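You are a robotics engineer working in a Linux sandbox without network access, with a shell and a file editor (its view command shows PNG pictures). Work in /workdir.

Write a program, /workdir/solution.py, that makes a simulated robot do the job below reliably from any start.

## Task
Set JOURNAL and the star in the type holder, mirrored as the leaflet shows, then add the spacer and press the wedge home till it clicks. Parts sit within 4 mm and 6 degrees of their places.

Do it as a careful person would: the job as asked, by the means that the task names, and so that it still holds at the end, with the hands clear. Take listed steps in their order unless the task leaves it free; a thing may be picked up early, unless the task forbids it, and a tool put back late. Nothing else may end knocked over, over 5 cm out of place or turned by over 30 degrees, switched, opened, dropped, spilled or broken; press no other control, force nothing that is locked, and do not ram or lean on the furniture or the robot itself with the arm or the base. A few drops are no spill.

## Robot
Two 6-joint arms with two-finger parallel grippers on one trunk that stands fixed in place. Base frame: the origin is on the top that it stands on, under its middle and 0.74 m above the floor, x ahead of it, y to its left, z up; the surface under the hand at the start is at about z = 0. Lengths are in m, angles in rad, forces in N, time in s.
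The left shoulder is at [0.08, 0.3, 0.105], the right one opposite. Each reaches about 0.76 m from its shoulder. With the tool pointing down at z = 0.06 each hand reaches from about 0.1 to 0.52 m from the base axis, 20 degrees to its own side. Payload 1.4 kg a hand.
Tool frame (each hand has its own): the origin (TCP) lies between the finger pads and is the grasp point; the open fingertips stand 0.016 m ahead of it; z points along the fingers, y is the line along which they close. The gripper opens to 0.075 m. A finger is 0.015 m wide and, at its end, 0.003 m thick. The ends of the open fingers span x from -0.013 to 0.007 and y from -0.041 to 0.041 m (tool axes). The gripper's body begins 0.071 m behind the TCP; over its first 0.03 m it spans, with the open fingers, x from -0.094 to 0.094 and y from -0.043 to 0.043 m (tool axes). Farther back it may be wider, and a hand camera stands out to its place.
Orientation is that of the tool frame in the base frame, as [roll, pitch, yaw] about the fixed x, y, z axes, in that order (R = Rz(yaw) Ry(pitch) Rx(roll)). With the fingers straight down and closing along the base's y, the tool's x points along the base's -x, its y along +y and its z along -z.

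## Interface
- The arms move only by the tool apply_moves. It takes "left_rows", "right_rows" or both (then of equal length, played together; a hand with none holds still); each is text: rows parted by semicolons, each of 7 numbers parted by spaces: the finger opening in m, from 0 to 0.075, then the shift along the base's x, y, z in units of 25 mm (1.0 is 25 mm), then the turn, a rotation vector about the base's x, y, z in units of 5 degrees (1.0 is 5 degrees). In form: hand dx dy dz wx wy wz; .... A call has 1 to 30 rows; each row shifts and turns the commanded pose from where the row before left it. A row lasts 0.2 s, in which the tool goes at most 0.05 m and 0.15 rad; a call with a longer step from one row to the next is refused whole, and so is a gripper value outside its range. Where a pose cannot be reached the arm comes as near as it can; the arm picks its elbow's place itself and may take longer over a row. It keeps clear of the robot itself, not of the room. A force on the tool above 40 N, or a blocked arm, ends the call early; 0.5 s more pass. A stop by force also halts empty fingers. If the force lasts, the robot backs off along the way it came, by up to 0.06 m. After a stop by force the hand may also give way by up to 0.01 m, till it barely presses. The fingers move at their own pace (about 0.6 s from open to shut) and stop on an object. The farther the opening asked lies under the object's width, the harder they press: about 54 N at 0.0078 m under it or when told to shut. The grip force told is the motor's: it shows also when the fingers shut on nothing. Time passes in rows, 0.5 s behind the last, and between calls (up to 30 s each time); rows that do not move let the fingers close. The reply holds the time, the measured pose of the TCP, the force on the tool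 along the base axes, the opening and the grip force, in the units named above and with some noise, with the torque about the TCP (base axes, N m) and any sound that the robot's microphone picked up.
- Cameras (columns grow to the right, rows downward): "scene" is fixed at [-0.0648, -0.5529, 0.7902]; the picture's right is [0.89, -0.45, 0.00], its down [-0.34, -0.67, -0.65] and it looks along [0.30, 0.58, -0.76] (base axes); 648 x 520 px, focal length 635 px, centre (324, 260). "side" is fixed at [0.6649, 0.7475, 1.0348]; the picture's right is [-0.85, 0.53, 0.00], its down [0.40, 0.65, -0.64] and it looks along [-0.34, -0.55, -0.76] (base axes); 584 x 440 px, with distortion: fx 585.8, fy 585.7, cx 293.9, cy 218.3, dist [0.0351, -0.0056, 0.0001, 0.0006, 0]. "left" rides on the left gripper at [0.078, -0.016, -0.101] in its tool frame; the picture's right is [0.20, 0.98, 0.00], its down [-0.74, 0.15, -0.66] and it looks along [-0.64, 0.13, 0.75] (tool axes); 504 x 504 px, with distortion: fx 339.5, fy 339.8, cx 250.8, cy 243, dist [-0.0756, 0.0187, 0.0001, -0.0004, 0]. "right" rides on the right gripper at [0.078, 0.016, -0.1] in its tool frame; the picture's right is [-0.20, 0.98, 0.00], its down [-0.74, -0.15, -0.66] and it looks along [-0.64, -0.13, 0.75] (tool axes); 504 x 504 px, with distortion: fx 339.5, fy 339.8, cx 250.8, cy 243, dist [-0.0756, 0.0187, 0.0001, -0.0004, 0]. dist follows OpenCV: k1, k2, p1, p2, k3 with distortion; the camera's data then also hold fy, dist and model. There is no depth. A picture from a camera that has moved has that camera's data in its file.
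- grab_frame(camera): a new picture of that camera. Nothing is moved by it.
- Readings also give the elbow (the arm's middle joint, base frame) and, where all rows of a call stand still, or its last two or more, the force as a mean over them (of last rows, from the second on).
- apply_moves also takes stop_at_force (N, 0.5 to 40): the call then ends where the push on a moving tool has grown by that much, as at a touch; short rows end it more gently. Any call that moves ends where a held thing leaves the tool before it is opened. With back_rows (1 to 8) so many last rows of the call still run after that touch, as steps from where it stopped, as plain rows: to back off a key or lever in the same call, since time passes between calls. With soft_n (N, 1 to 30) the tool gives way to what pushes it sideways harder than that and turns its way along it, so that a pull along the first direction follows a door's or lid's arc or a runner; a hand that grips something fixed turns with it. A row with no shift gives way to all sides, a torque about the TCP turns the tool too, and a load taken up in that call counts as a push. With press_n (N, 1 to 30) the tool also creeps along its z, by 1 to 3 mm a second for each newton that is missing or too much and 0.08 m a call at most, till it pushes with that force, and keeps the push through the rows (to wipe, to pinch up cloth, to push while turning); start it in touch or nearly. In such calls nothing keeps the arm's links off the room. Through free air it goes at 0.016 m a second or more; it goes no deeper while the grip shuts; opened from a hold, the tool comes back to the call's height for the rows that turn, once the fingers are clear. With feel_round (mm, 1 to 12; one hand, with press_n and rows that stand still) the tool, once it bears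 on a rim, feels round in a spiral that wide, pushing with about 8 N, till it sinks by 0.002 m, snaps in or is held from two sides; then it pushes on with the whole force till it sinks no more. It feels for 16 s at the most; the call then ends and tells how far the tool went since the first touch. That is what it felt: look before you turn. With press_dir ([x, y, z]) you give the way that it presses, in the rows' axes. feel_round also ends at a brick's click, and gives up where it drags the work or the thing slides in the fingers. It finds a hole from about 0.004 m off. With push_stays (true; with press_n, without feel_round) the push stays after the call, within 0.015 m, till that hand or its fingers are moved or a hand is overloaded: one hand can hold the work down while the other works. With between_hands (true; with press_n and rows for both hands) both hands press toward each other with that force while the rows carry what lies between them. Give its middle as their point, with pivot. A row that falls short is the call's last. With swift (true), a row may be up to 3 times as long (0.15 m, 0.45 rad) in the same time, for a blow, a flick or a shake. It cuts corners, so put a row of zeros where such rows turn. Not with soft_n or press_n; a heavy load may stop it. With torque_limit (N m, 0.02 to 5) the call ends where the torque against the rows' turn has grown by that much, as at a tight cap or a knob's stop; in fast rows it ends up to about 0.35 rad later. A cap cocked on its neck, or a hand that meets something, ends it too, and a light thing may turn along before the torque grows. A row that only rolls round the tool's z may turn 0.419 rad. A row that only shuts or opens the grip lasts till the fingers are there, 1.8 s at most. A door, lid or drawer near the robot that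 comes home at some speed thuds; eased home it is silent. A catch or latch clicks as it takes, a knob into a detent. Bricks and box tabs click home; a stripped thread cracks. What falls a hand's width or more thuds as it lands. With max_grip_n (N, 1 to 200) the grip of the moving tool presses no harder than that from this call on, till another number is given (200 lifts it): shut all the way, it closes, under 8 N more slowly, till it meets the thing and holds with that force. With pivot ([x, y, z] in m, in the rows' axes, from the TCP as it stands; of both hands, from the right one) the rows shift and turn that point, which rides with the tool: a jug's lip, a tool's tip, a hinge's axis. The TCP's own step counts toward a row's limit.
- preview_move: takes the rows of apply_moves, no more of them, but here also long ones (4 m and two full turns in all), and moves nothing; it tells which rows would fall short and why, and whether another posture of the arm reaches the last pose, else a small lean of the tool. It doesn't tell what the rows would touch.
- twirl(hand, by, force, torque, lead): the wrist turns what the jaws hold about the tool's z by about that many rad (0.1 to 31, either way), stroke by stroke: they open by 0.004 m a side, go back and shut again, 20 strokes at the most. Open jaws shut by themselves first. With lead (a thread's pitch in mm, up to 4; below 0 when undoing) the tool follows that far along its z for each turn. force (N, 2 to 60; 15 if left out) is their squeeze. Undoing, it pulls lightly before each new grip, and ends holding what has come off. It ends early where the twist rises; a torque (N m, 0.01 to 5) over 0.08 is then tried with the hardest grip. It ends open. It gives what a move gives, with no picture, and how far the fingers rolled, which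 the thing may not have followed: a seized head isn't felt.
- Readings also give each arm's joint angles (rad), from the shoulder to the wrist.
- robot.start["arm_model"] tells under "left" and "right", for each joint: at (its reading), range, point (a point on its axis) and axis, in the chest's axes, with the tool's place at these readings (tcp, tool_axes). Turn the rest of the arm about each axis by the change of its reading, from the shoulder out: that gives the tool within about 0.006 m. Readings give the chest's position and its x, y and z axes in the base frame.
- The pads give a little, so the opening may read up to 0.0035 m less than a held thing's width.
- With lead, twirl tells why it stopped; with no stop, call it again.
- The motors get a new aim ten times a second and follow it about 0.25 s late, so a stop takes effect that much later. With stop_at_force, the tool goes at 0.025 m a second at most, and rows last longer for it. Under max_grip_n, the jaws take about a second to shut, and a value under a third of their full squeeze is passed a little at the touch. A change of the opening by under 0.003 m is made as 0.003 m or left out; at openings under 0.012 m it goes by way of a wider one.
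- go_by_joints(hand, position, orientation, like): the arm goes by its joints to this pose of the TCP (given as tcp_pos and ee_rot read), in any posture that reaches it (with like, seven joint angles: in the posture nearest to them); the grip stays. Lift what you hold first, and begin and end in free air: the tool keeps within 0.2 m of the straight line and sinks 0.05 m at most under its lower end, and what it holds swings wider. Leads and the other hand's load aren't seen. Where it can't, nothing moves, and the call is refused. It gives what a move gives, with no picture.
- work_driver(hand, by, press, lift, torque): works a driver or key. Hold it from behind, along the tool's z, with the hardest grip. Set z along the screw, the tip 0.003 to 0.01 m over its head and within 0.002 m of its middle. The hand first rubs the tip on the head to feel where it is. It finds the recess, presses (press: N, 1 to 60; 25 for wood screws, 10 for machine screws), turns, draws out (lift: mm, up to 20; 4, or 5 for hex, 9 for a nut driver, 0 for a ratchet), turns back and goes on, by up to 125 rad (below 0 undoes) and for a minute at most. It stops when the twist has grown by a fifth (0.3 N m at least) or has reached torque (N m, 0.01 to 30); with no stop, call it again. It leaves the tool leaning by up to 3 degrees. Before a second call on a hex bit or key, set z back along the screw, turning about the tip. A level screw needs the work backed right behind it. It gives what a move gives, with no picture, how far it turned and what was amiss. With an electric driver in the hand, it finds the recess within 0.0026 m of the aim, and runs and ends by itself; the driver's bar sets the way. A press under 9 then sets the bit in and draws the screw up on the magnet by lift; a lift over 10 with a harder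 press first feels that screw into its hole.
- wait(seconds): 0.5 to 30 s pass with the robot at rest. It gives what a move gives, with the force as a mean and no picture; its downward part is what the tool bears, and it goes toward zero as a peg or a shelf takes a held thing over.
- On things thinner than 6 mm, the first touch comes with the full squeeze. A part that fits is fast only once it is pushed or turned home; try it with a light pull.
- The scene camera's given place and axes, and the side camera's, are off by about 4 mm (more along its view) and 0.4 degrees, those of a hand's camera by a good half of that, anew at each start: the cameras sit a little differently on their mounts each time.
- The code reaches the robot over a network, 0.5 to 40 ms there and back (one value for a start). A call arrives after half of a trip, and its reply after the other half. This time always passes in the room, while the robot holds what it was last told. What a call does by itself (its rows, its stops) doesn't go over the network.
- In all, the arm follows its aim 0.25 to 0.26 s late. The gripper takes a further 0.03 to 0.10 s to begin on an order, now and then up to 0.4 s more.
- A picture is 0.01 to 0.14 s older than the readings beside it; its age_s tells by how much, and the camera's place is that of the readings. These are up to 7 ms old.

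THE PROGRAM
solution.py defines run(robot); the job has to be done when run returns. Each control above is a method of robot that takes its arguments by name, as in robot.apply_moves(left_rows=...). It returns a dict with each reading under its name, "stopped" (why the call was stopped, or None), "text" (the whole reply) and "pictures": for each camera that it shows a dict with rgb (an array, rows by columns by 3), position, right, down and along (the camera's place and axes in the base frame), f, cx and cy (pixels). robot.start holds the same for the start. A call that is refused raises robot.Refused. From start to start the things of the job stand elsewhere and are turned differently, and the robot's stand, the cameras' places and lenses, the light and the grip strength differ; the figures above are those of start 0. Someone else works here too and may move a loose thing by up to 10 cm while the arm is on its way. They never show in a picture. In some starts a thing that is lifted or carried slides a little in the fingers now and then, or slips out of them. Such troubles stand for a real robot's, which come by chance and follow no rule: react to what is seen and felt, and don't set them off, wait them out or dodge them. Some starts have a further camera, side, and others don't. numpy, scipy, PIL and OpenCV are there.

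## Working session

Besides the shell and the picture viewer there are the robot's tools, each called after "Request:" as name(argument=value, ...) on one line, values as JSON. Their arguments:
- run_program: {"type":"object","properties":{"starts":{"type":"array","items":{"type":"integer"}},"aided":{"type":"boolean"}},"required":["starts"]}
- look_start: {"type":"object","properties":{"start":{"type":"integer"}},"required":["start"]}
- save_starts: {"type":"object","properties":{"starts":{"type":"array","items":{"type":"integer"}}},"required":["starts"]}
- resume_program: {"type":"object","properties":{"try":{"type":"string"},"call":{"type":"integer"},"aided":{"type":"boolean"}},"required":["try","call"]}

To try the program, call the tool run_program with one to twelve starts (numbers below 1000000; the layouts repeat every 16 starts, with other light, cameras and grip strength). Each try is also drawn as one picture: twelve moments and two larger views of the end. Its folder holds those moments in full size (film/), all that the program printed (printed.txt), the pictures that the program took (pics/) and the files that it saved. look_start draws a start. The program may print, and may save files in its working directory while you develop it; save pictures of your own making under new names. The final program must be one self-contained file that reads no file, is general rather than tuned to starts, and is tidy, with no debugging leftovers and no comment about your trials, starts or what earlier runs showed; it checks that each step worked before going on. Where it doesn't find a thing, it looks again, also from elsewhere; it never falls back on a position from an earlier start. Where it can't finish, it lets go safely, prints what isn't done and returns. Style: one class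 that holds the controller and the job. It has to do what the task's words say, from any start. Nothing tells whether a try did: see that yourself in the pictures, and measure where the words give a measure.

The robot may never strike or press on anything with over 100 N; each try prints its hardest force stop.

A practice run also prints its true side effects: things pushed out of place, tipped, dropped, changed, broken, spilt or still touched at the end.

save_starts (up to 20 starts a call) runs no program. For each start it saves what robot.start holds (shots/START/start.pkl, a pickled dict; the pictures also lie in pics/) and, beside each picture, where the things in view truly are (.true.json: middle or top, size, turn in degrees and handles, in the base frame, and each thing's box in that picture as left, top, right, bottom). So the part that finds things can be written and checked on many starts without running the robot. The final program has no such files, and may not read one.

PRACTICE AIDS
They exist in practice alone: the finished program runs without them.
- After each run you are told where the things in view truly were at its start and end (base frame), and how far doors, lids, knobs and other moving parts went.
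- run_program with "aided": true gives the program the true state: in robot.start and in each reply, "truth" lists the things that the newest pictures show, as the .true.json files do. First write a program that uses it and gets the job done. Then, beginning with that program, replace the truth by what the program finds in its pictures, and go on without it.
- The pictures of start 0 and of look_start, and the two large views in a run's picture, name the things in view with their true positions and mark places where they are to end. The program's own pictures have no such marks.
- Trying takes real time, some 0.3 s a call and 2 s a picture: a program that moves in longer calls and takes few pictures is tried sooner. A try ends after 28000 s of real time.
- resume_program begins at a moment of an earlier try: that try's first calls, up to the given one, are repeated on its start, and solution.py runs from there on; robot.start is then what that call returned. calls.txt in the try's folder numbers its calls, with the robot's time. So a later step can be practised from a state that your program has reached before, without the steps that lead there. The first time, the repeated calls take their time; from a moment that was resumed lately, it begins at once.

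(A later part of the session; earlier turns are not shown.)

```bash
cd /workdir && sed -n 1,400p src/d_class.py
```

```text
# --------------------------------------------------------------------------------------------- job

class Typesetter:
    """Controls both arms and does the job. A step that goes wrong raises RuntimeError and is tried anew."""

    def __init__(self, robot):
        self.robot, self.reply = robot, robot.start
        self.random = np.random.default_rng(0)
        self.models = {name: part_model(name) for name in SIZES}
        self.models |= {"holder": holder_model(), "leaflet": leaflet_model()}
        self.arms = {hand: arm_geometry(robot.start, hand) for hand in HANDS}
        self.cameras = [camera for camera in robot.start["pictures"] if camera not in HANDS]
        self.things, self.hints, self.viewpoints = {}, [], []
        self.holder_lost, self.clicked, self.seated, self.unchecked = True, False, set(), []
        self.last_seen, self.ghosts, self.taken = {}, collections.defaultdict(list), []
        self.mat, self.table_edges, self.walls = np.zeros(GROUND.shape[:2], np.uint8), None, None
        sizes = [ARM_ERRORS.shape[1]] * len(HANDS) + [6] * len(self.models)
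        ends = np.cumsum(sizes)
        self.slots = {name: np.arange(end - size, end) for name, size, end in zip([*HANDS, *self.models], sizes, ends)}
        self.state, self.covariance = np.zeros(ends[-1]), np.zeros((ends[-1], ends[-1]))
        for hand, arm in self.arms.items():
            tool, slot = read_tool(robot.start, hand), self.slots[hand]
            self.state[slot], self.covariance[slot, slot] = ARM_ERRORS[0], ARM_ERRORS[1] ** 2
            arm.mount = inverse(tool) @ camera_of(robot.start["pictures"][hand])
            arm.joints, arm.slack, arm.opening, arm.parked = solve(arm, tool), np.zeros(6), WIDE_OPEN, None
            arm.barred, arm.failed = [], []
            self.restart(hand)

    # ---- what is known

    def locate(self, name, state=None):
        """The pose of the table, of a hand's tool or of a thing, for the filter's state or several others."""
        state = self.state if state is None else state
        if name == "table":
            return np.eye(4)
        if name in HANDS:
            return true_tool(self.arms[name], self.arms[name].joints, state[..., self.slots[name]])
        thing = self.things[name]
        return self.locate(thing.parent, state) @ nudged(thing.anchor, state[..., self.slots[name]])

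    def relative(self, name, parent):
        return inverse(self.locate(parent)) @ self.locate(name)

    def camera(self, hand, state):
        return self.locate(hand, state) @ self.arms[hand].mount @ twist(state[..., self.slots[hand][MOUNT]])

    def on(self, *parents):
        return [name for name in SIZES if name in self.things and self.things[name].parent in parents]

    def missing(self, colour):
        return [name for name in SIZES if COLOURS[name] == colour and name not in self.things]

    def solids(self, names):
        return [(self.locate(name), faces) for name in names for faces in self.models[name].solids]

    def put(self, name, parent, anchor, deviations):
        """Starts anew on a thing that rests at this pose in its parent's frame."""
        slot = self.slots[name]
        self.things[name] = SimpleNamespace(parent=parent, anchor=anchor)
        self.state[slot] = self.covariance[slot] = self.covariance[:, slot] = 0
        self.loosen(name, deviations)

    def loosen(self, name, deviations):
        self.covariance[self.slots[name], self.slots[name]] += deviations ** 2

    def put_on_table(self, name, place, doubt):
        place = squared(place, 2)
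        place[2, 3] = np.abs(place[2, :3]) @ self.models[name].half
        self.put(name, "table", place, spread(doubt, doubt, 0.1, 0.2, 0.2, doubt))

    def expect(self, hand, name):
        """The pose of a thing in the hand's camera, and how it changes with the filter's state."""
        states = self.state + 1e-6 * np.eye(len(self.state) + 1, len(self.state), -1)
        poses = inverse(self.camera(hand, states)) @ self.locate(name, states)
        return poses[0], untwist(inverse(poses[0]) @ poses[1:]).T / 1e-6

    def fuse(self, view, name, fit, limit=np.inf):
        """Takes in a fitted pose; the odder it is, the less it counts, and beyond the limit not at all."""
        floor = ((0.15 * MM, 0.012, 0.8 * DEG) if name in SIZES else
                 (2 * MM, 0.015, 1.5 * DEG) if name == "leaflet" else (0.15 * MM, 0.003, 0.15 * DEG))
        noise, before = fit.covariance + sight_spread(fit.pose, *floor, 0, UP), self.state
        for _ in range(2):
            expected, jacobian = self.expect(view.hand, name)
            surprise = untwist(inverse(expected) @ fit.measured) + jacobian @ (self.state - before)
            own = jacobian @ self.covariance @ jacobian.T
            oddness = surprise @ np.linalg.solve(own + noise, surprise)
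            if oddness > limit:
                self.state = before
                return oddness
            total = own + noise * max(1, oddness / 15)
            gain = np.linalg.solve(total, jacobian @ self.covariance).T
            self.state = before + gain @ surprise
        self.covariance -= gain @ total @ gain.T
        self.covariance = (self.covariance + self.covariance.T) / 2
        return oddness

    def note_tool(self, hand, tool):
        """Takes in a new reading of the tool's pose; what was learnt of the posture fades with the way gone."""
        arm, drift = self.arms[hand], self.slots[hand][DRIFT]
        joints = solve(arm, tool)
        if np.isnan(joints).any():
            joints = np.delete(self.reply[f"{hand}_joint angles"], 2)
        kept = np.exp(-length(joints - arm.joints) / 0.6)
        arm.slack, arm.joints = np.clip(arm.slack + (joints - arm.joints) / (0.12 * DEG), -1, 1), joints
        self.state[drift] *= kept
        self.covariance[drift] *= kept
        self.covariance[:, drift] *= kept
        self.covariance[drift, drift] += (1 - kept ** 2) * ARM_ERRORS[1, DRIFT] ** 2

    # ---- room to move

    def reach(self, hand, tools, margin=0.04):
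        """The joints that bring the true tool to these poses; NaN where they come too near a limit."""
        arm, errors = self.arms[hand], self.state[self.slots[hand]]
        true = solve(arm, inverse(on_base(arm, errors)) @ tools)
        joints = true - give(arm, true - errors[OFFSET], errors)
        return np.where(leeway(arm, joints)[..., None] > margin, joints, np.nan)

    def balls(self, hand, joints, opening, load=()):
        """Balls for the arm's links and then for the hand and its load, at each of these joint poses."""
        arm, errors = self.arms[hand], self.state[self.slots[hand]]
        own = np.array([*hand_balls(opening, np.sign(arm.mount[1, 3])), *[(*point, 0, 0) for point in load]])
        middles = carry(true_tool(arm, joints, errors), own[:, :3])
        sizes = np.broadcast_to(own[:, 3:], middles.shape[:-1] + (2,))
        return link_balls(arm, joints + give(arm, joints, errors)), np.concatenate([middles, sizes], -1)

    def robot_balls(self, hand, resting):
        """Balls for the foot, both bases and each arm but the one named, parked or as it stands."""
        balls = [FOOT] + [[(*arm.base[:2], z, 0.047) for z in (0.03, 0.07, 0.11)] for arm in self.arms.values()]
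        for other, arm in self.arms.items():
            if other != hand:
                balls += [some[:, :4] for some in self.balls(other, arm.parked if resting else arm.joints, WIDE_OPEN)]
        return np.concatenate(balls)

    def leaflet_boxes(self):
        if "leaflet" not in self.things:
            return []
        place, half = self.locate("leaflet"), np.array([LEAFLET_SIZE[0], 0.01, LEAFLET_SIZE[1]]) / 2
        return [(place @ pose(turn(0, -LEAFLET_LEAN)) @ shift(0, half[1], half[2]), half),
                (place @ shift(0, 0.14, 0.08), np.array([half[0], 0.06, 0.08]))]

    def holder_boxes(self):
        if "holder" not in self.things:
            return []
        return [(self.locate("holder") @ shift(*middle), half) for middle, half in np.array(HOLDER_BLOCKS) * MM]

    def plate_boxes(self):
        return [(shift(*arm.base), np.array([0.036, 0.1, 0.02])) for arm in self.arms.values()]

    def low_boxes(self, without=None):
        """The poses and half sizes of what stands on the table."""
        parts = [(self.locate(name), self.models[name].half) for name in self.on("table", "holder") if name != without]
        return self.plate_boxes() + parts + self.holder_boxes()

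    def on_table(self, points, margin=-0.03):
        return (points[..., :2] @ self.table_edges[:, :2].T + self.table_edges[:, 2]).max(-1) < -margin

    def to_walls(self, balls):
        """The room that balls have left to where a wall may stand, a little beyond the table."""
        return 40 * MM - ((balls[..., :2] @ self.walls[:, :2].T + self.walls[:, 2]).max(-1) + balls[..., 3]).max(-1)

    def clearance(self, hand, joints, opening, without=None, load=(), floor=0.0, resting=True):
        """The room left at each of these joint poses: to what lies on the table, and to all that is large."""
        links, own = self.balls(hand, joints, opening, load)
        gaps = (own[..., 2] - own[..., 3]).min(1) - floor
        for frame, half in self.low_boxes(without):
            near = box_distance(own[:, ::-4, :3], frame, half).min(1) < 0.07
            gaps[near] = np.minimum(gaps[near], (box_distance(own[near, :, :3], frame, half) - own[0, :, 3]).min(1))
        moving, fixed = np.concatenate([links[:, 4:], own], 1), self.robot_balls(hand, resting)
        fixed = fixed[fixed[:, 3] > 0]
        to_fixed = (cdist(moving[..., :3].reshape(-1, 3), fixed[:, :3]) - fixed[:, 3]).min(1).reshape(len(joints), -1)
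        to_upper_arm = (length(own[:, :, None, :3] - links[:, None, :5, :3]) - links[:, None, :5, 3]).min(2)
        wide = [to_fixed - moving[..., 3:].sum(-1) + 6 * MM, to_upper_arm - own[..., 3:].sum(-1) + 6 * MM,
                length(moving[..., :2]) - POLE[0, 3] - moving[..., 3] - 2 * MM, self.to_walls(moving)[:, None]]
        wide += [box_distance(moving[..., :3], *box) - moving[..., 3] - 5 * MM
                 for box in self.leaflet_boxes() + self.plate_boxes()]
        return np.array([gaps, np.hstack(wide).min(1)])

    # ---- motion

    def restart(self, hand):
        arm = self.arms[hand]
        arm.aim, arm.command, arm.lead, arm.bias = arm.joints, forward(arm, arm.joints), np.zeros(6), np.zeros(6)

    def send(self, hand, path, opening=None):
        """Plays one row for each joint pose and leads each joint by its friction."""
        arm = self.arms[hand]
        arm.opening = arm.opening if opening is None else opening
        for first in range(0, len(path), 30):
            rows, aim, lead, command = [], arm.aim, arm.lead, arm.command
            for joints in path[first:first + 30]:
                aim, lead, before = joints, np.clip(lead + 2 * (joints - aim), -FRICTION, FRICTION), command
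                command = forward(arm, aim + lead + arm.bias)
                rows.append(row_text(arm.opening, command, before))
            self.reply = self.robot.apply_moves(**{f"{hand}_rows": ";".join(rows)})
            arm.aim, arm.lead, arm.command = aim, lead, command
            self.note_tool(hand, read_tool(self.reply, hand))
            stopped = self.reply["stopped"]
            if re.search("snap|click", str(self.reply.get("heard"))) and "spacer" in self.seated:
                self.clicked = True
            if stopped or "out of reach" in self.reply["text"]:
                stopped = stopped or "a pose was out of reach"
                self.restart(hand)
            self.check_hold(hand)
            if stopped:
                arm.failed.append(path[-1])
                raise RuntimeError(f"the {hand} arm stopped: {stopped}")

    def check_hold(self, hand):
        for name in self.on(hand):
            if self.reply[f"{hand}_grip_width"] < self.arms[hand].opening + 2 * MM:
                self.lose(name)
                raise RuntimeError("it slipped out")

    def lose(self, name):
        """Forgets where the part is. A spot at which this happens twice is likely to hold a mere look-alike."""
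        spot = self.locate(name)[:3, 3]
        if length(spot - self.last_seen.get(name, np.inf)) < 12 * MM:
            self.ghosts[name].append(spot)
        self.last_seen[name], self.hints = spot, []
        del self.things[name]
        self.seated.discard(name)
        near = self.beside_holder(spot) < 0.1
        self.unchecked = [other for other in self.on("holder") if near or other in self.unchecked]

    def rest(self, hand):
        """Accepts where the arm has come to rest in free air, so that the next move starts from there."""
        arm = self.arms[hand]
        offset = arm.aim + arm.lead + arm.bias - arm.joints
        arm.lead = np.clip(offset - arm.bias, -FRICTION, FRICTION)
        arm.aim, arm.bias = arm.joints, offset - arm.lead

    def glide(self, hand, joints, stride=0.012):
        """A short move with no regard to what is in the way."""
        arm = self.arms[hand]
        if np.isnan(joints).any():
            raise RuntimeError(f"the {hand} arm can't reach the pose")
        self.send(hand, timed(arm, joint_path(arm, arm.aim, joints), stride))
        if self.reply[f"{hand}_force"][2] > 13:
            arm.failed.append(joints)
            raise RuntimeError(f"the {hand} hand came down on something")
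        self.rest(hand)

    def settle(self, hand, tool, tolerance, tries=3):
        """Glides to a pose in free air and trims it till the fingertips are within the tolerance."""
        for _ in range(tries):
            self.glide(hand, self.reach(hand, tool, 0.0))
            if self.miss(hand, tool) < tolerance:
                break

    def miss(self, hand, tool):
        error = difference(tool @ shift(*FINGERTIP), self.locate(hand) @ shift(*FINGERTIP))
        return length(error * [1, 1, 0.5, 0.025, 0.025, 0.025])

    def travel(self, hand, goal, opening=None, onward=()):
        """Parks the other arm and goes to the joint pose."""
        for other, arm in self.arms.items():
            if other != hand and np.abs(arm.aim - arm.parked).max() > 0.1:
                self.follow(other, arm.parked, WIDE_OPEN)
        self.follow(hand, goal, opening, onward)

    def follow(self, hand, goal, opening, onward=()):
        path = timed(self.arms[hand], self.route(hand, goal, opening, onward), 0.028 if self.on(hand) else 0.04)
        self.send(hand, path, None if self.on(hand) else opening)
        self.rest(hand)

    def raised(self, hand, tools, height):
        """Poses this high above the given ones; at either end of the arm's reach they slant towards its middle."""
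        radial = (tools[..., :3, 3] - self.arms[hand].base) * [1, 1, 0]
        radius, height = length(radial)[..., None], np.asarray(height)[..., None]
        slant = (np.clip((0.15 - radius) / 0.04, 0, 1.3) * np.clip(height - 20 * MM, 0, 30 * MM)
                 - np.clip((radius - 0.55) / 0.2, 0, 0.4) * height)
        return pose(position=height * UP + slant * radial / radius) @ tools

    def above(self, hand, tool, height):
        """The joints for a pose this high above the given one, or somewhat less where a limit is in the way."""
        joints = self.reach(hand, self.raised(hand, tool, np.linspace(1, 0.5, 6) * height), 0.0)
        return joints[np.isnan(joints[:, 0]).argmin()]

    def around(self, hand, tool, play):
        """The joints for poses this far to each side of the given one, where they are within the limits."""
        tools = pose(position=np.array([(1, 0, 0), (0, 1, 0), (-1, 0, 0), (0, -1, 0)]) * play) @ tool
        return [joints for joints in self.reach(hand, tools, 0.02) if not np.isnan(joints).any()]

    def hover(self, hand, tool, opening=None):
        """Travels to above the pose, if the arm can come down from there with some play."""
        self.travel(hand, self.above(hand, tool, HOVER), opening, self.around(hand, tool, 3 * MM))

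    def route(self, hand, goal, opening, onward):
        """The shortest free way found to the joint pose, from which the arm can also go on through further ones."""
        arm, start = self.arms[hand], self.arms[hand].aim
        if np.isnan(goal).any():
            raise RuntimeError(f"the {hand} arm can't reach the pose")
        load = [point for name in self.on(hand)
                for point in carry(self.relative(name, hand), corners(self.models[name].half))]
        width = self.reply[f"{hand}_grip_width"] if load else max(arm.opening, opening or 0)

        def room(path):
            gaps = self.clearance(hand, path, width, load=load, floor=30 * MM, resting=False)
            return np.r_[gaps, [leeway(arm, path)]]

        def free(*ends):
            path = joint_path(arm, *ends)
            return not repeats(refused, path[1:-1]).any() and np.all(room(path) >= least)

        onward_by, inward_by = self.random.uniform((-0.3, 0), 1.3, (200, 1, 2)).clip(0, 1).transpose(2, 0, 1)
        stops = start + onward_by * (goal - start)
        stops += inward_by * np.r_[0, 1, 1, 1, 1, 0] * (self.folded(hand, 0, 0.15) - stops)
        stops += self.random.uniform(0, 1, (200, 1)) ** 2 * self.random.normal(0, [0.2] * 5 + [0.8], (200, 6))
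        stops = stops[np.argsort(length(stops - start) + length(goal - stops))]
        at_ends, refused = room(np.array([start, goal])).min(1, keepdims=True) - [[2 * MM], [2 * MM], [0.01]], []
        for wanted in [(12 * MM, 25 * MM, 0.02)] * 2 + [(8 * MM, 8 * MM, 0.02)] * 3:
            least = np.minimum(np.c_[list(wanted)], at_ends)
            way = find_way(start, goal, (stop for stop in stops if np.all(room(stop[None]) >= least)), free)
            if way is not None:
                path = joint_path(arm, *way)
                samples = path[np.linspace(1, len(path) - 1, min(len(path) - 1, 26)).astype(int)]
                _, short = self.preview(hand, [*samples, *onward], width)
                if not short:
                    return path
                if short[0] >= len(samples) or len(samples) in short:
                    break
                refused.append(samples[short[0] - 1])
        arm.failed.append(goal)
        raise RuntimeError(f"the {hand} arm finds no free way")

    def preview(self, hand, path, opening):
        """What the robot itself says against rows along the path, and the numbers of those that fall short."""
        tools = [self.arms[hand].command, *forward(self.arms[hand], np.array(path))]
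        rows = ";".join(row_text(opening, tool, before) for before, tool in zip(tools, tools[1:]))
        text = self.robot.preview_move(**{f"{hand}_rows": rows})["text"]
        short = re.search(r"fall short: row ([\d, ]+)", text)
        return text, [int(number) for number in short.group(1).split(",")] if short else []

    def meets_body(self, hand, tool):
        """Whether the robot's own body is in the way around this pose or above it; if so, bars the pose."""
        low, high = self.reach(hand, self.raised(hand, tool, [0, HOVER]), 0.0)
        if np.isnan([low, high]).any():
            return True
        for joints in [*self.around(hand, tool, 6 * MM), high]:
            text, _ = self.preview(hand, [joints], WIDE_OPEN)
            if "robot's body" in text and "no clear posture" in text:
                self.arms[hand].barred.append(low)
                return True
        return False

    def folded(self, hand, swing, radius=0.2):
        """Joints that draw the hand in above the table, swung outward by this angle."""
        arm = self.arms[hand]
        heading = swing * np.sign(arm.base[1])
        return solve(arm, pose(pointing(heading, 15 * DEG), arm.base + turn(2, heading) @ [radius, 0, 0.16]))

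    def rise(self, hand, height=HOVER):
        arm, tool = self.arms[hand], self.locate(hand)
        stops = [self.above(hand, tool, share * height) for share in (0.4, 1)]
        if np.isnan(stops).any():
            raise RuntimeError(f"the {hand} arm can't rise")
        self.send(hand, timed(arm, joint_path(arm, arm.aim, *stops), 0.012))
        self.rest(hand)

    def lower(self, hand, tool):
        self.glide(hand, self.reach(hand, tool, 0.0), 0.004)

    def set_fingers(self, hand, opening):
        self.send(hand, [self.arms[hand].aim] * 2, opening)

    # ---- seeing

    def snap(self, camera):
        """A new picture with its camera's true pose, its colours and masks that leave the robot out."""
        picture = self.robot.grab_frame(camera=camera)["pictures"][camera]
        view = SimpleNamespace(picture=picture, image=np.float32(picture["rgb"]), camera=camera_of(picture),
                               hand=camera, solids=[])
        gripper, view.depth = np.zeros(view.image.shape[:2], np.uint8), np.full(view.image.shape[:2], 9, "f4")
        if camera in HANDS:
            view.camera = self.camera(camera, self.state)
            tool = inverse(view.camera) @ self.locate(camera)
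            for hull in hand_hulls(self.reply[f"{camera}_grip_width"]):
                view.solids.append((tool, faces_of(hull)))
                cv2.fillConvexPoly(gripper, cv2.convexHull(np.int32(project(picture, carry(tool, hull)))), 1)
        balls = np.r_[POLE, self.robot_balls(camera, resting=False)]
        middles = carry(inverse(view.camera), balls[:, :3])
        for middle, radius in sorted(zip(middles, balls[:, 3]), key=lambda ball: -ball[0][2]):
            if middle[2] > 0.06 and length(middle[:2]) < 1.4 * middle[2]:
                size = (radius + (0 if camera in HANDS else 0.008)) * picture["f"] / middle[2]
                cv2.circle(view.depth, np.int32(project(picture, middle)), int(size), middle[2], cv2.FILLED)
        view.depth[:4] = view.depth[-4:] = view.depth[:, :4] = view.depth[:, -4:] = 0
        free = (view.depth > 8) & (cv2.dilate(gripper, np.ones((9, 9), np.uint8)) == 0)
        view.free, view.colours = np.float32(free), colour_classes(picture["rgb"], free)
        self.map_table(view)
        return view

    def map_table(self, view):
        """Adds what is seen of the table to its outline. A wall may stand at each edge but the robot's own."""
        near = length(GROUND - view.camera[:3, 3]) < (1.4 if view.hand in HANDS else 2.2) * view.camera[2, 3]
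        pixels = project(view.picture, carry(inverse(view.camera), GROUND))
        self.mat |= near & (sample(cv2.erode(view.colours["mat"], np.ones((5, 5), np.uint8)), pixels) > 0.9)
        outlines = cv2.findContours(cv2.morphologyEx(self.mat, cv2.MORPH_OPEN, np.ones((3, 3), np.uint8)),
```

```bash
cd /workdir && sed -n 401,740p src/d_class.py
```

```text
                                    cv2.RETR_EXTERNAL, cv2.CHAIN_APPROX_SIMPLE)[0]
        points = [GROUND[line[:, 0, 1], line[:, 0, 0], :2] for line in outlines if cv2.contourArea(line) > 100]
        points += [corners(0.06, arm.base)[:, :2] for arm in self.arms.values()] + [corners(0.06)[:, :2]]
        self.table_edges = ConvexHull(np.concatenate(points)).equations
        own_side = self.table_edges[self.table_edges[:, 2].argmax(), :2]
        self.walls = self.table_edges[self.table_edges[:, :2] @ own_side < 0.6]

    def fit(self, view, name, guess, covariance):
        """Fits a thing's edges near the guess, with all else that is known as what may hide them."""
        model, solids = self.models[name], list(view.solids)
        for other in self.things:
            frame = inverse(self.camera(view.hand, self.state)) @ self.locate(other)
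            if other != name and length(frame[:3, 3] - guess[:3, 3]) < 0.2:
                solids += [(frame, faces) for faces in self.models[other].solids]
        solids += [(None, faces) for faces in model.solids]
        if name == "holder":
            model = with_handle(model, inverse(guess)[:3, 3])
        elif name == "leaflet":
            outline = cv2.GaussianBlur(np.dstack([2 - view.colours["mat"]] * 3), (0, 0), 1)
            view = SimpleNamespace(**vars(view) | {"image": outline})
        elif inverse(guess)[2, 3] < model.half[2]:
            model = SimpleNamespace(**vars(model) | {"bright": np.zeros_like(model.bright)})
        return fit_edges(view, model, guess, covariance, solids)

    def track(self, view, name, moved=np.zeros(6)):
        """Refines a known thing that may have moved so much; False if it isn't there, None if it is out of sight."""
        slot, covariance = self.slots[name], self.covariance.copy()
        covariance[slot, slot] += moved ** 2
        guess, jacobian = self.expect(view.hand, name)
        doubt = 2 * jacobian @ covariance @ jacobian.T + np.diag(spread(0.3, 0.3, 0.3, 0.3, 0.3, 0.3) ** 2)
        fit = self.fit(view, name, guess, doubt)
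        if fit is None or fit.share < (0.35 if name in SIZES else 0.12):
            return None
        if fit.score < LEAST_MATCH[name]:
            return False
        self.covariance = covariance
        self.fuse(view, name, fit)
        view.camera = self.camera(view.hand, self.state)
        return True

    def calibrate_camera(self, hand):
        """Finds from the fingers' outlines how the camera sits on the hand."""
        for opening in (0.046, WIDE_OPEN):
            self.set_fingers(hand, opening)
            view = self.snap(hand)
            guess, jacobian = self.expect(hand, hand)
            doubt = 2 * jacobian @ self.covariance @ jacobian.T + np.diag(spread(0.3, 0.3, 0.3, 0.1, 0.1, 0.1) ** 2)
            fit = fit_edges(view, finger_model(self.reply[f"{hand}_grip_width"]), guess, doubt, tries=16)
            if fit is not None and fit.score > 0.5:
                self.fuse(view, hand, fit)

    def look_at(self, point, distance, hands=HANDS, side=np.zeros(3)):
        """Takes a picture of the point from a nearby pose, if it can from a new one and from this side."""
        heading, lean, stretch = (grid.ravel() for grid in np.meshgrid(
            np.arange(0, 360, 15) * DEG, np.arange(-45, 41, 12) * DEG, [1, 1.2, 1.5, 1.9]))
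        used = np.array([eye for aim, eye in self.viewpoints if length(aim - point) < 0.04]).reshape(-1, 3)
        choices = []
        for hand in hands:
            arm, rotations = self.arms[hand], pointing(heading, lean)
            eyes = point - rotations @ (arm.mount[:3, :3] @ [0, -0.29, 0.96]) * (distance * stretch)[:, None]
            joints = self.reach(hand, pose(rotations, eyes - rotations @ arm.mount[:3, 3]), 0.08)
            usable = np.flatnonzero(~np.isnan(joints[:, 0]))
            if len(usable):
                usable = usable[self.clearance(hand, joints[usable], WIDE_OPEN, floor=30 * MM).min(0) > 25 * MM]
            costs = 0.5 * length(joints - arm.aim) + 3 * lean ** 2 + 5 * (stretch - 1)
            costs += 4 * np.exp(-(cdist(eyes, used) / 0.14) ** 2).sum(1)
            costs -= 7 * (eyes - point) @ side / (distance * stretch)
            choices += [(costs[i], hand, joints[i], eyes[i]) for i in usable]
        for _, hand, joints, eye in sorted(choices, key=lambda choice: choice[0])[:12:3]:
            self.viewpoints.append((point, eye))
            with contextlib.suppress(RuntimeError):
                self.travel(hand, joints, WIDE_OPEN)
                return self.snap(hand)
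        return None

    def outward(self, hand):
        """How far the folded arm can swing outward and keep off the walls."""
        swings = np.arange(70, -30, -10) * DEG
        room = self.to_walls(np.concatenate(self.balls(hand, np.array([self.folded(hand, swing) for swing in swings]),
                                                       WIDE_OPEN), 1))
        return swings[np.minimum(room, 30 * MM).argmax()]

    def overviews(self):
        """Pictures of the fixed cameras with the arms drawn in and swung two ways."""
        views = []
        for inward in (60 * DEG, 0):
            for hand, arm in self.arms.items():
                swing = self.outward(hand)
                arm.parked = self.folded(hand, swing)
                with contextlib.suppress(RuntimeError):
                    self.follow(hand, self.folded(hand, max(swing - inward, -35 * DEG)), WIDE_OPEN)
            views += [self.snap(camera) for camera in self.cameras]
        return views

    def strays(self, view):
        """Blobs on the table that no known thing explains."""
        found = []
        for colour in LARGEST_BLOB:
            boxes = self.leaflet_boxes() + self.holder_boxes()[-1:]
            if colour == "grey":
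                boxes += self.plate_boxes() + [(self.locate("leaflet") @ shift(y=0.09), np.array([0.225, 0.1, 0.03]))]
            alike = [name for name in self.things if COLOURS.get(name, "grey") == colour]
            solids = self.solids(alike) + [(frame, faces_of(corners(half))) for frame, half in boxes]
            found += find_blobs(view, colour, render(view, solids, (5 if view.hand in HANDS else 9) * MM)[1] > 0)
        return [blob for blob in found if self.on_table(blob.spot)]

    def identify(self, view, spot):
        """Tells which loose letter stands upright at the spot, and takes it into the filter."""
        names = [name for name in GLYPHS if name not in self.on("holder", *HANDS)]
        matches, fits = read_face(view, spot, names), []
        for likeness, name, place in matches[:10]:
            if likeness > max(0.78, matches[0][0] - 0.07):
                guess = inverse(view.camera) @ place
                fit = self.fit(view, name, guess, sight_spread(guess, MM, 0.03, 2 * DEG, 3 * DEG, view.camera[2, :3]))
                if fit is not None and fit.score > 0.55:
                    fits.append((fit.score + 0.5 * likeness, name, place, fit))
        if not fits:
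            return None
        _, name, place, fit = max(fits, key=lambda entry: entry[0])
        if name in self.on("table"):
            # If it hasn't moved, this tells how the arms' readings differ.
            known, twins = self.things[name], twins_of(name)
            known.anchor = known.anchor @ twins[length(difference(place, known.anchor @ twins)[:, 3:]).argmin()]
            self.fuse(view, name, fit, 16)
            place = self.camera(view.hand, self.state) @ fit.pose
        self.put_on_table(name, place, 15)
        self.fuse(view, name, fit)
        view.camera = self.camera(view.hand, self.state)
        return name

    def take_in(self, view):
        """Refines the leaflet if it is near, identifies the upright letters among the strays and notes the others."""
        if box_distance(view.camera[:3, 3], *self.leaflet_boxes()[0]) < 0.25:
            self.track(view, "leaflet", spread(1, 1, 0, 0, 0, 0.3))
        for blob in self.strays(view):
            upright = blob.colour == "brass" and blob.clear and self.beside_holder(blob.spot) > 10 * MM
            if not (upright and self.identify(view, blob.spot)):
                self.hints.append(blob)

    def beside_holder(self, point):
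        return min(box_distance(point * [1, 1, 0], *box) for box in self.holder_boxes())

    def explanations(self, views, name, spot):
        """Ways in which the part may lie near the spot, each with its merit, name, pose and its edges' match."""
        half, found = self.models[name].half, []
        raised = name in self.last_seen and self.beside_holder(spot) < 0.03
        search = (0.04, [0, FLOOR, RAIL_TOP, FLOOR + 0.023]) if raised else (0.02, [0, 0.008])
        hand, home = max(HANDS, key=[view.hand for view in views].count), self.locate("holder") @ place_of(name)
        blocks = likely_poses([view for view in views if view.hand == hand], name, spot, *search, self.random)
        blocks += [(np.inf, home)] * int(raised and length(home[:2, 3] - spot[:2]) < 0.04)
        for (score, block), bonus in zip(blocks, (0.05, 0, 0.05)):
            core = carry(block, corners(half - 3.5 * MM))
            if (score < (25 if name == "spacer" and self.beside_holder(block[:3, 3]) < 0 else 120)
                    or min(box_distance(core, *box).min() for box in self.low_boxes()) < 0
                    or any(length(block[:3, 3] - ghost) < 12 * MM for ghost in self.ghosts[name])):
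                continue
            turns = [resting for resting in restings() if np.abs(np.abs(resting) @ half - half).max() < 2.6 * MM]
            as_seen = [block if raised else seen_at(view, name, block) for view in views]
            for turned in pose(turns[:1] if name == "spacer" else turns):
                fits = []
                for view, place in zip(views, as_seen @ turned):
                    guess = inverse(view.camera) @ place
                    fit = self.fit(view, name, guess, sight_spread(guess, 2 * MM, 0.02, 5 * DEG, 0, UP))
                    if fit is not None and fit.share > 0.35:
                        vote = face_vote(view, name, view.camera @ fit.pose) * fit.share
                        fits.append((fit.score, fit.outline if name in GLYPHS else fit.score, vote))
                if len(fits) > 1:
                    match, shape, vote = np.mean(fits, 0)
                    found.append((shape + bonus + vote * len(fits) / 2, name, place, match))
        return found

    def examine(self, colour, spot):
        """Looks at a spot from several sides to tell which missing part of this colour lies there, and how."""
        views, self.viewpoints, spot, side, doubts = [], [], np.r_[spot[:2], 0.016], np.zeros(3), 0
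        for count in range(1, 6):
            view, before = self.look_at(spot, 0.2, side=side), self.missing(colour)
            if view is None:
                return
            if self.beside_holder(spot) < 0.15:
                doubts += self.track(view, "holder", spread(1.5, 1.5, 0, 0, 0, 1)) is False
                if doubts > 1:
                    self.look_at_line(view)
            self.take_in(view)
            near = [blob.spot for blob in self.strays(view)
                    if blob.colour == colour and length(blob.spot - spot) < 0.06]
            names, views = self.missing(colour), views + [view]
            if not names or not (near or names == before and (views[1:] or self.beside_holder(spot) < 0.03)):
                return
            spot = min(near, key=lambda other: length(other - spot), default=spot)
            alike = [name for name in self.things if COLOURS.get(name, "grey") == colour]
            view.clues = clues(view, colour, self.solids(alike), self.solids(self.on("table", "holder", *HANDS)),
                               self.solids(["holder"]))
            if count > (2 if names[1:] else 1):
                found = [entry for name in names for entry in self.explanations(views, name, spot)]
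                if not found or self.decide(found, view, 0.04 * (5 - count)):
                    return
                side = max(found, key=lambda entry: entry[0] - (entry[2][2, 2] < -0.5))[2][:3, 2]

    def decide(self, explanations, view, lead):
        """Takes the best explanation into the filter if it has this lead over all that differ from it."""
        merit, name, place, match = max(explanations, key=lambda entry: entry[0])
        rivals = [other[0] for other in explanations if other[1] != name
                  or length(difference(other[2], place @ twins_of(name))[:, 3:]).min() > 30 * DEG]
        least = LEAST_MATCH[name] if self.beside_holder(place[:3, 3]) < 0.01 else 0.56
        if match < least or merit - max(rivals, default=0) < lead:
            return False
        level, lowest = np.abs(place[2, :3]).max() > np.cos(2 * DEG), carry(place, self.models[name].hull)[:, 2].min()
        if level and lowest < 2 * MM:
            self.put_on_table(name, place, 5)
        else:
            parent = "holder" if self.beside_holder(place[:3, 3]) < 0 else "table"
            self.put(name, parent, inverse(self.locate(parent)) @ place, spread(2, 2, 2, 6, 6, 6))
            self.unchecked += [name] * (parent == "holder")
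        self.track(view, name)
        return True

    def find_holder(self, views=None):
        """Finds the holder in the fixed cameras' pictures or else all over the table, and measures it."""
        self.measure_holder(views or self.overviews())
        if self.holder_lost:
            self.measure_holder(list(self.scan(self.locate("holder")[:3, 3])))
        if self.holder_lost:
            raise RuntimeError("it isn't to be seen")

    def measure_holder(self, views):
        inside = functools.partial(self.on_table, margin=0.05)
        guess = coarse_search(views, HOLDER_MARKS, inside)
        self.put("holder", "table", guess, spread(8, 8, 0.05, 0.02, 0.02, 2))
        for hand in sorted(HANDS, key=lambda hand: -length(self.arms[hand].base - guess[:3, 3])):
            for _ in range(2):
                view = self.look_at(carry(self.locate("holder"), [0, 0.02, FLOOR]), 0.25, [hand])
                if view is None:
                    break
                guess = inverse(view.camera) @ coarse_search([view], HOLDER_MARKS, inside)
                doubt = sight_spread(guess, 4 * MM, 0.04, 3 * DEG, 2 * DEG, view.camera[2, :3])
                fit = self.fit(view, "holder", guess, doubt)
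                if fit is not None and fit.score > 0.5:
                    self.fuse(view, "holder", fit)
                    self.holder_lost = False

    def survey(self):
        for hand, arm in self.arms.items():
            swing = arm.joints[0] * arm.sign * np.sign(arm.base[1])
            self.send(hand, timed(arm, joint_path(arm, arm.aim, self.folded(hand, swing)), 0.04))
            self.rest(hand)
            self.calibrate_camera(hand)
        for camera in self.cameras:
            self.snap(camera)
        views = self.overviews()
        leaflet = coarse_search(views, LEAFLET_MARKS, self.on_table, 0.01)
        self.put("leaflet", "table", leaflet, spread(12, 12, 0.05, 0.02, 0.02, 1.5))
        self.find_holder(views)
        self.hints = [blob for view in views for blob in self.strays(view)]

    def follow_hints(self, colour):
        """Examines the noted spots of a colour, first those seen often and nearby, till no such part is missing."""
        looked = []
        while self.missing(colour):
            done = looked + [self.locate(name)[:3, 3] for name in self.on("table") if COLOURS[name] == colour]
            spots = [hint.spot[:2] for hint in self.hints if hint.colour == colour
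                     and all(length(hint.spot[:2] - other[:2]) > 0.018 for other in done)]
            if not spots:
                return
            sightings = (cdist(spots, spots) < 0.025).sum(1).clip(0, 3)
            ways = length(spots - (looked[-1] if looked else spots[0]))
            looked.append(spots[np.argmin(ways - 0.3 * sightings)])
            self.examine(colour, looked[-1])

    def scan(self, first):
        """Pictures of the whole table from the hands, beginning near a spot."""
        spots, bases = GROUND[::20, ::20].reshape(-1, 3), [arm.base for arm in self.arms.values()]
        spots = spots[self.on_table(spots, -0.05) & (cdist(spots, bases).min(1) < 0.7)]
        for spot in sorted(spots, key=lambda spot: length(spot - first)):
            view = self.look_at(spot, 0.26)
            if view is not None:
                yield view

    def search(self, colour):
        """Looks for missing parts at the noted spots, with the fixed cameras, on the holder and all over the table."""
        first = self.last_seen.get(self.missing(colour)[0])
        if first is not None:
            self.examine(colour, first)
        self.follow_hints(colour)
        if self.missing(colour):
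            self.hints = [blob for view in self.overviews() for blob in self.strays(view)]
            self.follow_hints(colour)
        for along in (-0.07, 0, 0.07):
            if set(self.missing(colour)) & set(self.last_seen):
                self.examine(colour, carry(self.locate("holder"), [along, 0, 0]))
        views = self.scan(self.locate("holder")[:3, 3] if first is None else first)
        while self.missing(colour):
            view, self.hints = next(views, None), []
            if view is None:
                self.ghosts.clear()
                raise RuntimeError(f"{', '.join(self.missing(colour))} can't be seen")
            self.take_in(view)
            self.follow_hints(colour)

    # ---- planning

    def holding_costs(self, name, hand, tools, opening, exact=True):
        """What speaks against holding the part with the tool at these poses and coming down to them."""
        arm, costs = self.arms[hand], np.full(len(tools), np.inf, "f4")
        outline, chosen = hand_balls(opening, np.sign(arm.mount[1, 3])), np.flatnonzero(tools[:, 2, 2] < -0.5)
        room = (tools[chosen, 2, :3] @ outline[:, :3].T - outline[:, 3]).min(1) + tools[chosen, 2, 3]
        chosen, room = chosen[room > 0.5 * MM], room[room > 0.5 * MM]
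        joints = self.reach(hand, self.raised(hand, tools[chosen], [[0], [HOVER]] if exact else [[0]]))
        margin, berth = leeway(arm, joints).min(0) * ~repeats(arm.barred, joints).any(0), np.ones(len(chosen))
        if exact and np.any(margin > 0):
            low, high = (self.clearance(hand, level[margin > 0], opening, name) for level in joints)
            room[margin > 0], berth[margin > 0] = np.minimum(low, high - [[8 * MM], [0]])
        lean = np.arccos(-tools[chosen, 2, 2].clip(-1, 1))
        awkward = (lean / (30 * DEG)) ** 2 + 8 * (0.22 - margin).clip(0) + 4 * repeats(arm.failed, joints).max(0)
        tight = (6 - room / MM).clip(0) ** 2 / 10 + 2 * (2 - room / MM).clip(0) + (35 - berth / MM).clip(0) ** 2 / 250
        costs[chosen] = np.where((margin > 0) & (room > 0.5 * MM) & (berth > 2 * MM), awkward + tight, np.inf)
        return costs

    def stages(self, name, rotations):
        """Poses on free parts of the table at which the part may be put down to be taken anew."""
        spots = GROUND[::3, ::3].reshape(-1, 3) + 0.015 * UP
        spots = spots[self.on_table(spots, 0.08) & (spots[:, 0] > 0.11)]
        room = np.min([box_distance(spots, *box) for box in self.low_boxes(name)]
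                      + [box_distance(spots, *box) - 0.06 for box in self.leaflet_boxes()]
                      + [length(spots - spot) - 0.02 for spot in self.taken], 0)
        reach = np.array([np.abs(length(spots - arm.base) - 0.33) for arm in self.arms.values()])
        ways = length(spots - self.locate(name)[:3, 3]) + length(spots - self.locate("holder")[:3, 3])
        chosen = []
        for awkward in (reach.max(0), *reach):
            costs = 8 * awkward + ways + 30 * (0.08 - room).clip(0) + np.where(room > 0.04, 0, np.inf)
            for _ in range(3):
                chosen.append(spots[costs.argmin()])
                costs = costs + 10 * (length(spots - chosen[-1]) < 0.07)
        return np.array([pose(turn(2, heading) @ rotation, (*spot[:2], np.abs(rotation[2]) @ self.models[name].half))
                         for rotation in rotations for spot in np.unique(chosen, axis=0)
                         for heading in np.arange(0, 360, 30) * DEG])

    def plan(self, name, aside=False):
        """The hand, the grasp and the target of the part's next move, which is to its place or to a stage."""
        model, place, holding = self.models[name], self.locate(name), self.things[name].parent
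        tools, weakness = grasps_of(model)
```

```bash
cd /workdir && sed -n 741,1075p src/d_class.py
```

```text
        def costs_at(places, exact=True, opening=2 * model.half.max() + 16 * MM):
            return np.array([[self.holding_costs(name, hand, poses, opening, exact) for hand in HANDS]
                             for poses in (where @ tools for where in places)])

        if holding in HANDS:
            tools, weakness = np.r_[tools, [self.relative(holding, name)]], np.r_[weakness, 9]
            here = np.full((len(HANDS), len(tools)), np.inf)
            here[HANDS.index(holding), -1] = 0
        else:
            here = costs_at([place])[0] + weakness
        goals = place_of(name) @ twins_of(name)
        grazing = 8 * (-(goals[:, None, None] @ tools)[..., 2, 0] - 0.4).clip(0)
        across = np.where(np.abs(tools[:, 1, 1]) > 0.99, grazing, np.inf)
        there = costs_at(self.locate("holder") @ shift(z=MM) @ goals, opening=25 * MM) + across

        def best(onward, targets):
            """The cheapest first move that the robot's body allows, with its cost and its target's number."""
            while True:
                total = here + onward
                target, hand, grasp = np.unravel_index(total.argmin(), total.shape)
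                similar = length(difference(tools, tools[grasp]) * [10, 10, 10, 1, 1, 1]) < 0.1
                possible = np.isfinite(total.min())
                if possible and holding not in HANDS and self.meets_body(HANDS[hand], place @ tools[grasp]):
                    here[hand, similar] = np.inf
                elif possible and self.meets_body(HANDS[hand], targets[target] @ tools[grasp]):
                    onward[target, hand, similar] = np.inf
                else:
                    return total.min(), target, HANDS[hand], tools[grasp]

        direct_cost, goal, *grip = best(there + (np.inf if aside else 0), self.locate("holder") @ goals)
        direct = (*grip, "holder", goals[goal]) if np.isfinite(direct_cost) else None
        if direct_cost < 6:
            return direct
        level = squared(place, 2)[:3, :3]
        on_the_way = [level] * int(level[2, 2] < 0.9) + list(turn(1, [np.pi / 2, -np.pi / 2])) * int(level[2, 2] < -0.9)
        stages = self.stages(name, [np.eye(3), *on_the_way])
        via, checked, there = costs_at(stages, False), set(), there.min(0) + weakness
        while True:
            to_go = (via + there).min((1, 2))
            onward = (via + to_go[:, None, None]).min(0) + weakness + 3
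            cost, stage, *grip = best(via + np.minimum(to_go, (via + onward).min((1, 2)))[:, None, None] + 1, stages)
            if cost >= direct_cost:
                return direct
            if stage in checked:
                return *grip, "table", stages[stage]
            checked.add(stage)
            via[stage] = costs_at([stages[stage]])[0]

    # ---- handling

    def width(self, name, tool):
        """The part's width between fingers whose tool has this pose in the part's frame."""
        return 2 * self.models[name].half @ np.abs(tool[:3, 1])

    def check_room(self, name, hand, tool, opening):
        joints = self.reach(hand, tool, 0.0)
        if np.isnan(joints).any() or self.clearance(hand, joints[None], opening, name).min() < -0.5 * MM:
            raise RuntimeError(f"the {hand} hand has no room")

    def pick(self, name, hand, grasp):
        width = self.width(name, grasp)

        def tool(height):
            return shift(z=height) @ self.locate(name) @ grasp

        self.hover(hand, tool(0), width + 18 * MM)
        for height, tolerance in ((HOVER, np.inf), (20 * MM, 2 * MM), (0, MM)):
            for _ in range(3):
                if height < HOVER:
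                    self.settle(hand, tool(height), tolerance)
                view = self.snap(hand)
                if self.track(view, name) is False and not self.track(view, name, spread(6, 6, 1, 1, 1, 6)):
                    known = self.things[name]
                    self.take_in(view)
                    if self.things[name] is known:
                        self.lose(name)
                    raise RuntimeError("it isn't where it was")
                if height == HOVER:
                    self.take_in(view)
                    self.check_room(name, hand, tool(0), width + 14 * MM)
                if self.miss(hand, tool(height)) < 1.5 * tolerance:
                    break
        held, on_faces = self.relative(name, hand), np.abs(grasp[:3, 1]).max() > 0.99
        held = squared(held, 1) if on_faces else held
        held[1, 3] = 0
        self.set_fingers(hand, max(0, width - (9 if on_faces else 10) * MM))
        if not -6 * MM < self.reply[f"{hand}_grip_width"] - width < 2 * MM:
            self.set_fingers(hand, width + 18 * MM)
            self.lose(name)
            raise RuntimeError("the fingers didn't close on it")
        self.put(name, hand, held, spread(0.8, 0.3, 0.8, 0.7, 2, 0.7 if on_faces else 4))
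        self.rise(hand)
        self.look_in_hand(name, hand)

    def look_in_hand(self, name, hand):
        """Takes a picture and refines the held part, which may have slid."""
        view = self.snap(hand)
        self.loosen(name, spread(0.3, 0.05, 0.3, 0.1, 0.7, 0.1))
        if not (self.track(view, name) or self.track(view, name, spread(4, 0.3, 4, 0.5, 12, 0.5))):
            raise RuntimeError("it isn't seen in the hand")
        return view

    def look_at_line(self, view):
        """Refines the holder, which may have moved, and the last part in it."""
        self.loosen("holder", spread(0.2, 0.2, 0, 0, 0, 0.1))
        if self.track(view, "holder") is False and not self.track(view, "holder", spread(6, 6, 0, 0, 0, 3)):
            self.holder_lost = True
            raise RuntimeError("the holder isn't where it was")
        for name in self.on("holder")[-1:]:
            self.track(view, name, spread(0.5, 0, 0, 0, 0, 0))

    def let_go(self, name, hand):
        """Opens the fingers; the caller tells the filter where the part now rests."""
        opening = self.width(name, self.relative(hand, name)) + 10 * MM
        self.put(name, "table", self.locate(name), spread(2, 2, 2, 3, 3, 3))
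        self.set_fingers(hand, opening)

    def is_bare(self, view, spot):
        """Whether nothing is known or seen to lie on the table around the spot."""
        patch = spot * [1, 1, 0] + np.mgrid[-30:31:3, -30:31:3, 0:1].reshape(3, -1).T * MM
        pixels = project(view.picture, carry(inverse(view.camera), patch))
        seen = sample(view.free * (render(view, self.solids(self.on(*HANDS)), 3 * MM)[1] == 0), pixels)
        return (seen @ sample(view.colours["mat"], pixels) >= 0.92 * seen.sum()
                and min(box_distance(spot, *box) for box in self.low_boxes()) > 25 * MM)

    def put_down(self, name, hand, place):
        """Puts the part on the table; unless it is then seen to lie as meant, it has to be looked for anew."""
        def tool(height):
            return shift(z=height) @ place @ self.relative(hand, name)

        self.hover(hand, tool(0))
        view = self.snap(hand)
        self.track(view, name, spread(1, 0.1, 1, 0.2, 3, 0.2))
        self.take_in(view)
        if not self.is_bare(view, place[:3, 3]):
            self.taken.append(place[:3, 3])
            raise RuntimeError("the spot isn't free")
        self.settle(hand, tool(10 * MM), 1.5 * MM)
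        self.lower(hand, tool(-MM))
        left = self.locate(name)
        self.let_go(name, hand)
        self.put_on_table(name, left, 3)
        self.rise(hand)
        view = self.snap(hand)
        if not (self.track(view, name) and (name not in GLYPHS or face_vote(view, name, self.locate(name)) > 0.1)):
            self.lose(name)

    def steer(self, name, hand, goal, tolerance):
        """Brings the held part to this pose in the holder by sight, and tells how far off it still is."""
        for _ in range(4):
            self.settle(hand, self.locate("holder") @ goal @ self.relative(hand, name), tolerance[:2].min(), 2)
            self.look_at_line(self.look_in_hand(name, hand))
            error = difference(self.relative(name, "holder"), goal)
            if np.all(np.abs(error) < tolerance):
                break
        return error

    def gap_middle(self, name):
        """The middle of the free stretch of the channel around the part's place."""
        along, ends = place_of(name)[0, 3], [-CHANNEL[0], CHANNEL[0]]
        for other in self.on("holder"):
            ends += list(carry(self.relative(other, "holder"), self.models[other].hull)[:, 0])
        return (max(end for end in ends if end < along) + min(end for end in ends if end >= along)) / 2

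    def insert(self, name, hand, place):
        """Lowers the part into the channel, if there is room a little short of its place, and slides it there."""
        short = np.clip(place[0, 3] - self.gap_middle(name), -MM, 4 * MM)
        entry = shift(-short) @ place

        def tool(goal, height):
            return self.locate("holder") @ shift(z=height) @ goal @ self.relative(hand, name)

        self.hover(hand, tool(entry, 0))
        self.look_at_line(self.look_in_hand(name, hand))
        self.check_room(name, hand, tool(place, MM), 30 * MM)
        self.steer(name, hand, shift(z=28 * MM) @ entry, spread(2, 2, 3, 3, 3, 3))
        if name == "wedge":
            entry = shift(max(-short, 0.3 * MM)) @ place
        self.steer(name, hand, shift(z=12 * MM) @ entry, spread(1 if short < 2 * MM else 1.5, 0.8, 2, 2, 2, 1.5))
        self.lower(hand, tool(entry, 2 * MM))
        self.look_at_line(self.look_in_hand(name, hand))
        if self.relative(name, "holder")[2, 3] - place[2, 3] > (8.5 if name == "wedge" else 6) * MM:
            raise RuntimeError("it doesn't go into the channel")
        if short > 2 * MM and name != "wedge":
            goal = shift(list(SIZES).index(name) * 0.12 * MM + 0.3 * MM) @ place
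            self.steer(name, hand, shift(z=2.5 * MM) @ goal, spread(0.8, 1.5, 2.5, 3, 3, 3))
        self.lower(hand, shift(z=place[2, 3] - self.relative(name, "holder")[2, 3]) @ self.locate(hand))
        if name == "wedge":
            self.press(hand)
        left = shift(self.relative(name, "holder")[0, 3] - place[0, 3]) @ place
        self.let_go(name, hand)
        self.put(name, "holder", left, spread(1.5, 0.5, 1.5, 2, 2, 2))
        self.unchecked = self.on("holder") if name == "spacer" else self.unchecked + [name]
        self.rise(hand, 45 * MM)
        self.check_line(self.snap(hand))

    def press(self, hand):
        """Pushes the held wedge straight down, harder and harder till it clicks."""
        arm, start = self.arms[hand], self.arms[hand].aim
        foot = self.relative("wedge", hand) @ shift(z=-self.models["wedge"].half[2])
        heights = (forward(arm, start + 1e-6 * np.eye(7, 6, -1)) @ foot)[:, 2, 3]
        per_newton = (heights[0] - heights[1:]) / 1e-6 / STIFFNESS
        for force in range(6, 35, 4):
            self.send(hand, [start + force * per_newton] * 3)
            if self.clicked:
                break
        self.send(hand, timed(arm, np.array([arm.aim, start]), 0.012))
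        if not self.clicked:
            raise RuntimeError("it didn't click")

    def check_line(self, view=None):
        """Makes sure of the unchecked parts in the holder, if need be from elsewhere."""
        misses = collections.Counter()
        for _ in range(4):
            if self.unchecked and view is None:
                view = self.look_at(self.locate(self.unchecked[0])[:3, 3], 0.2)
            if view is not None:
                self.look_at_line(view)
                for name in list(self.unchecked):
                    seen = self.seen_in_line(view, name)
                    misses[name] += seen is False
                    if seen:
                        self.unchecked.remove(name)
            view = None
        unseen, self.unchecked = self.unchecked, []
        for name in unseen:
            if misses[name] > 1 or name not in self.seated:
                self.lose(name)

    def seen_in_line(self, view, name):
        """Whether the part is seen in the holder, or None if it is out of sight; notes if it sits in its place."""
        if name == "wedge" and self.clicked:
            return True
        seen = self.track(view, name, spread(1, 0.2, 0.2, 0.5, 0.5, 1))
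        if seen is False:
            seen = self.track(view, name, spread(4, 2, 3, 6, 6, 6))
        if not seen:
            return seen
        errors = difference(self.relative(name, "holder"), place_of(name) @ twins_of(name))
        if not np.all(np.abs(errors) < spread(3.6, 2, 3.5, 5, 5, 5), 1).any() or name == "wedge":
            self.seated.discard(name)
            return True
        if name in GLYPHS and face_vote(view, name, self.locate(name)) < 0.05:
            return False
        self.seated.add(name)
        self.put(name, "holder", shift(errors[0, 0]) @ place_of(name), spread(0.6, 0.3, 0.1, 0.3, 0.3, 0.7))
        return True

    def move(self, name):
        """Takes the part to its place or to a stage on the way there; if it can't, moves a neighbour aside."""
        wanted, plan = name, self.plan(name)
        ways = {other: length(self.relative(other, name)[:3, 3]) for other in self.on("table") if other != name}
        for other in sorted(ways, key=ways.get):
            if plan is None and ways[other] < 0.1 and not self.on(*HANDS):
                name, plan = other, self.plan(other, aside=True)
        if plan is None:
            if wanted not in self.on(*HANDS):
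                self.lose(wanted)
            raise RuntimeError("no grasp brings it to the holder")
        hand, grasp, parent, place = plan
        try:
            if name not in self.on(hand):
                self.pick(name, hand, grasp)
            (self.insert if parent == "holder" else self.put_down)(name, hand, place)
        except RuntimeError:
            self.arms[hand].failed.append(self.arms[hand].joints)
            raise

    # ---- the job

    def recover(self):
        """Lifts a hand that is still down among the things, without the wedge if that has clicked."""
        for hand in HANDS:
            if self.clicked and self.on(hand):
                self.let_go("wedge", hand)
            height = carry(self.locate(hand), FINGERTIP)[2]
            if height < HOVER:
                self.rise(hand, HOVER + 25 * MM - height)

    def steps_left(self):
        """What is still to do, in order: each step in words, as a method and with its arguments."""
        steps = [("survey the table", self.survey)] * ("leaflet" not in self.things)
        steps += [("find the holder", self.find_holder)] * self.holder_lost
        steps += [(f"set {name}", self.move, name) for name in self.on(*HANDS)]
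        steps += [(f"find {name}", self.search, COLOURS[name]) for name in SIZES if name not in self.things]
        steps += [(f"check {name}", self.check_line) for name in self.unchecked]
        done = self.seated | ({"wedge"} if self.clicked else set())
        return steps + [(f"set {name}", self.move, name) for name in SIZES if name not in done]

    def attempt(self, task, step, *arguments):
        try:
            self.recover()
            step(*arguments)
        except (RuntimeError, ValueError, self.robot.Refused) as trouble:
            print(f"Trouble ({task}): {trouble}")
            return False
        return True

    def set_aside(self):
        for name in self.on(*HANDS):
            hand, stages = self.things[name].parent, self.stages(name, [squared(self.locate(name), 2)[:3, :3]])
            costs = self.holding_costs(name, hand, stages @ self.relative(hand, name), 0.04)
            self.put_down(name, hand, stages[costs.argmin()])

    def free_hands(self):
        for _ in range(4):
            if self.on(*HANDS):
                self.attempt("put the part down", self.set_aside)

    def work(self):
        tries, troubles = collections.Counter(), collections.Counter()
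        while not self.clicked:
            task, *step = self.steps_left()[0]
            tries[task] += 1
            if tries[task] > 25 or troubles[task] >= (3 if task.startswith("find") else 10):
                break
            if not self.attempt(task, *step):
                troubles[task] += 1
                if troubles[task] % 2 == 0 or self.holder_lost:
                    self.free_hands()
        self.free_hands()
        for hand, arm in self.arms.items():
            if arm.parked is not None:
                self.attempt(f"draw the {hand} hand back", self.follow, hand, arm.parked, WIDE_OPEN)
        left = dict.fromkeys(task for task, *_ in self.steps_left())
        print("Not done: " + "; ".join(left) if left else "The line is set and the wedge has clicked home.")


def run(robot):
    Typesetter(robot).work()
```

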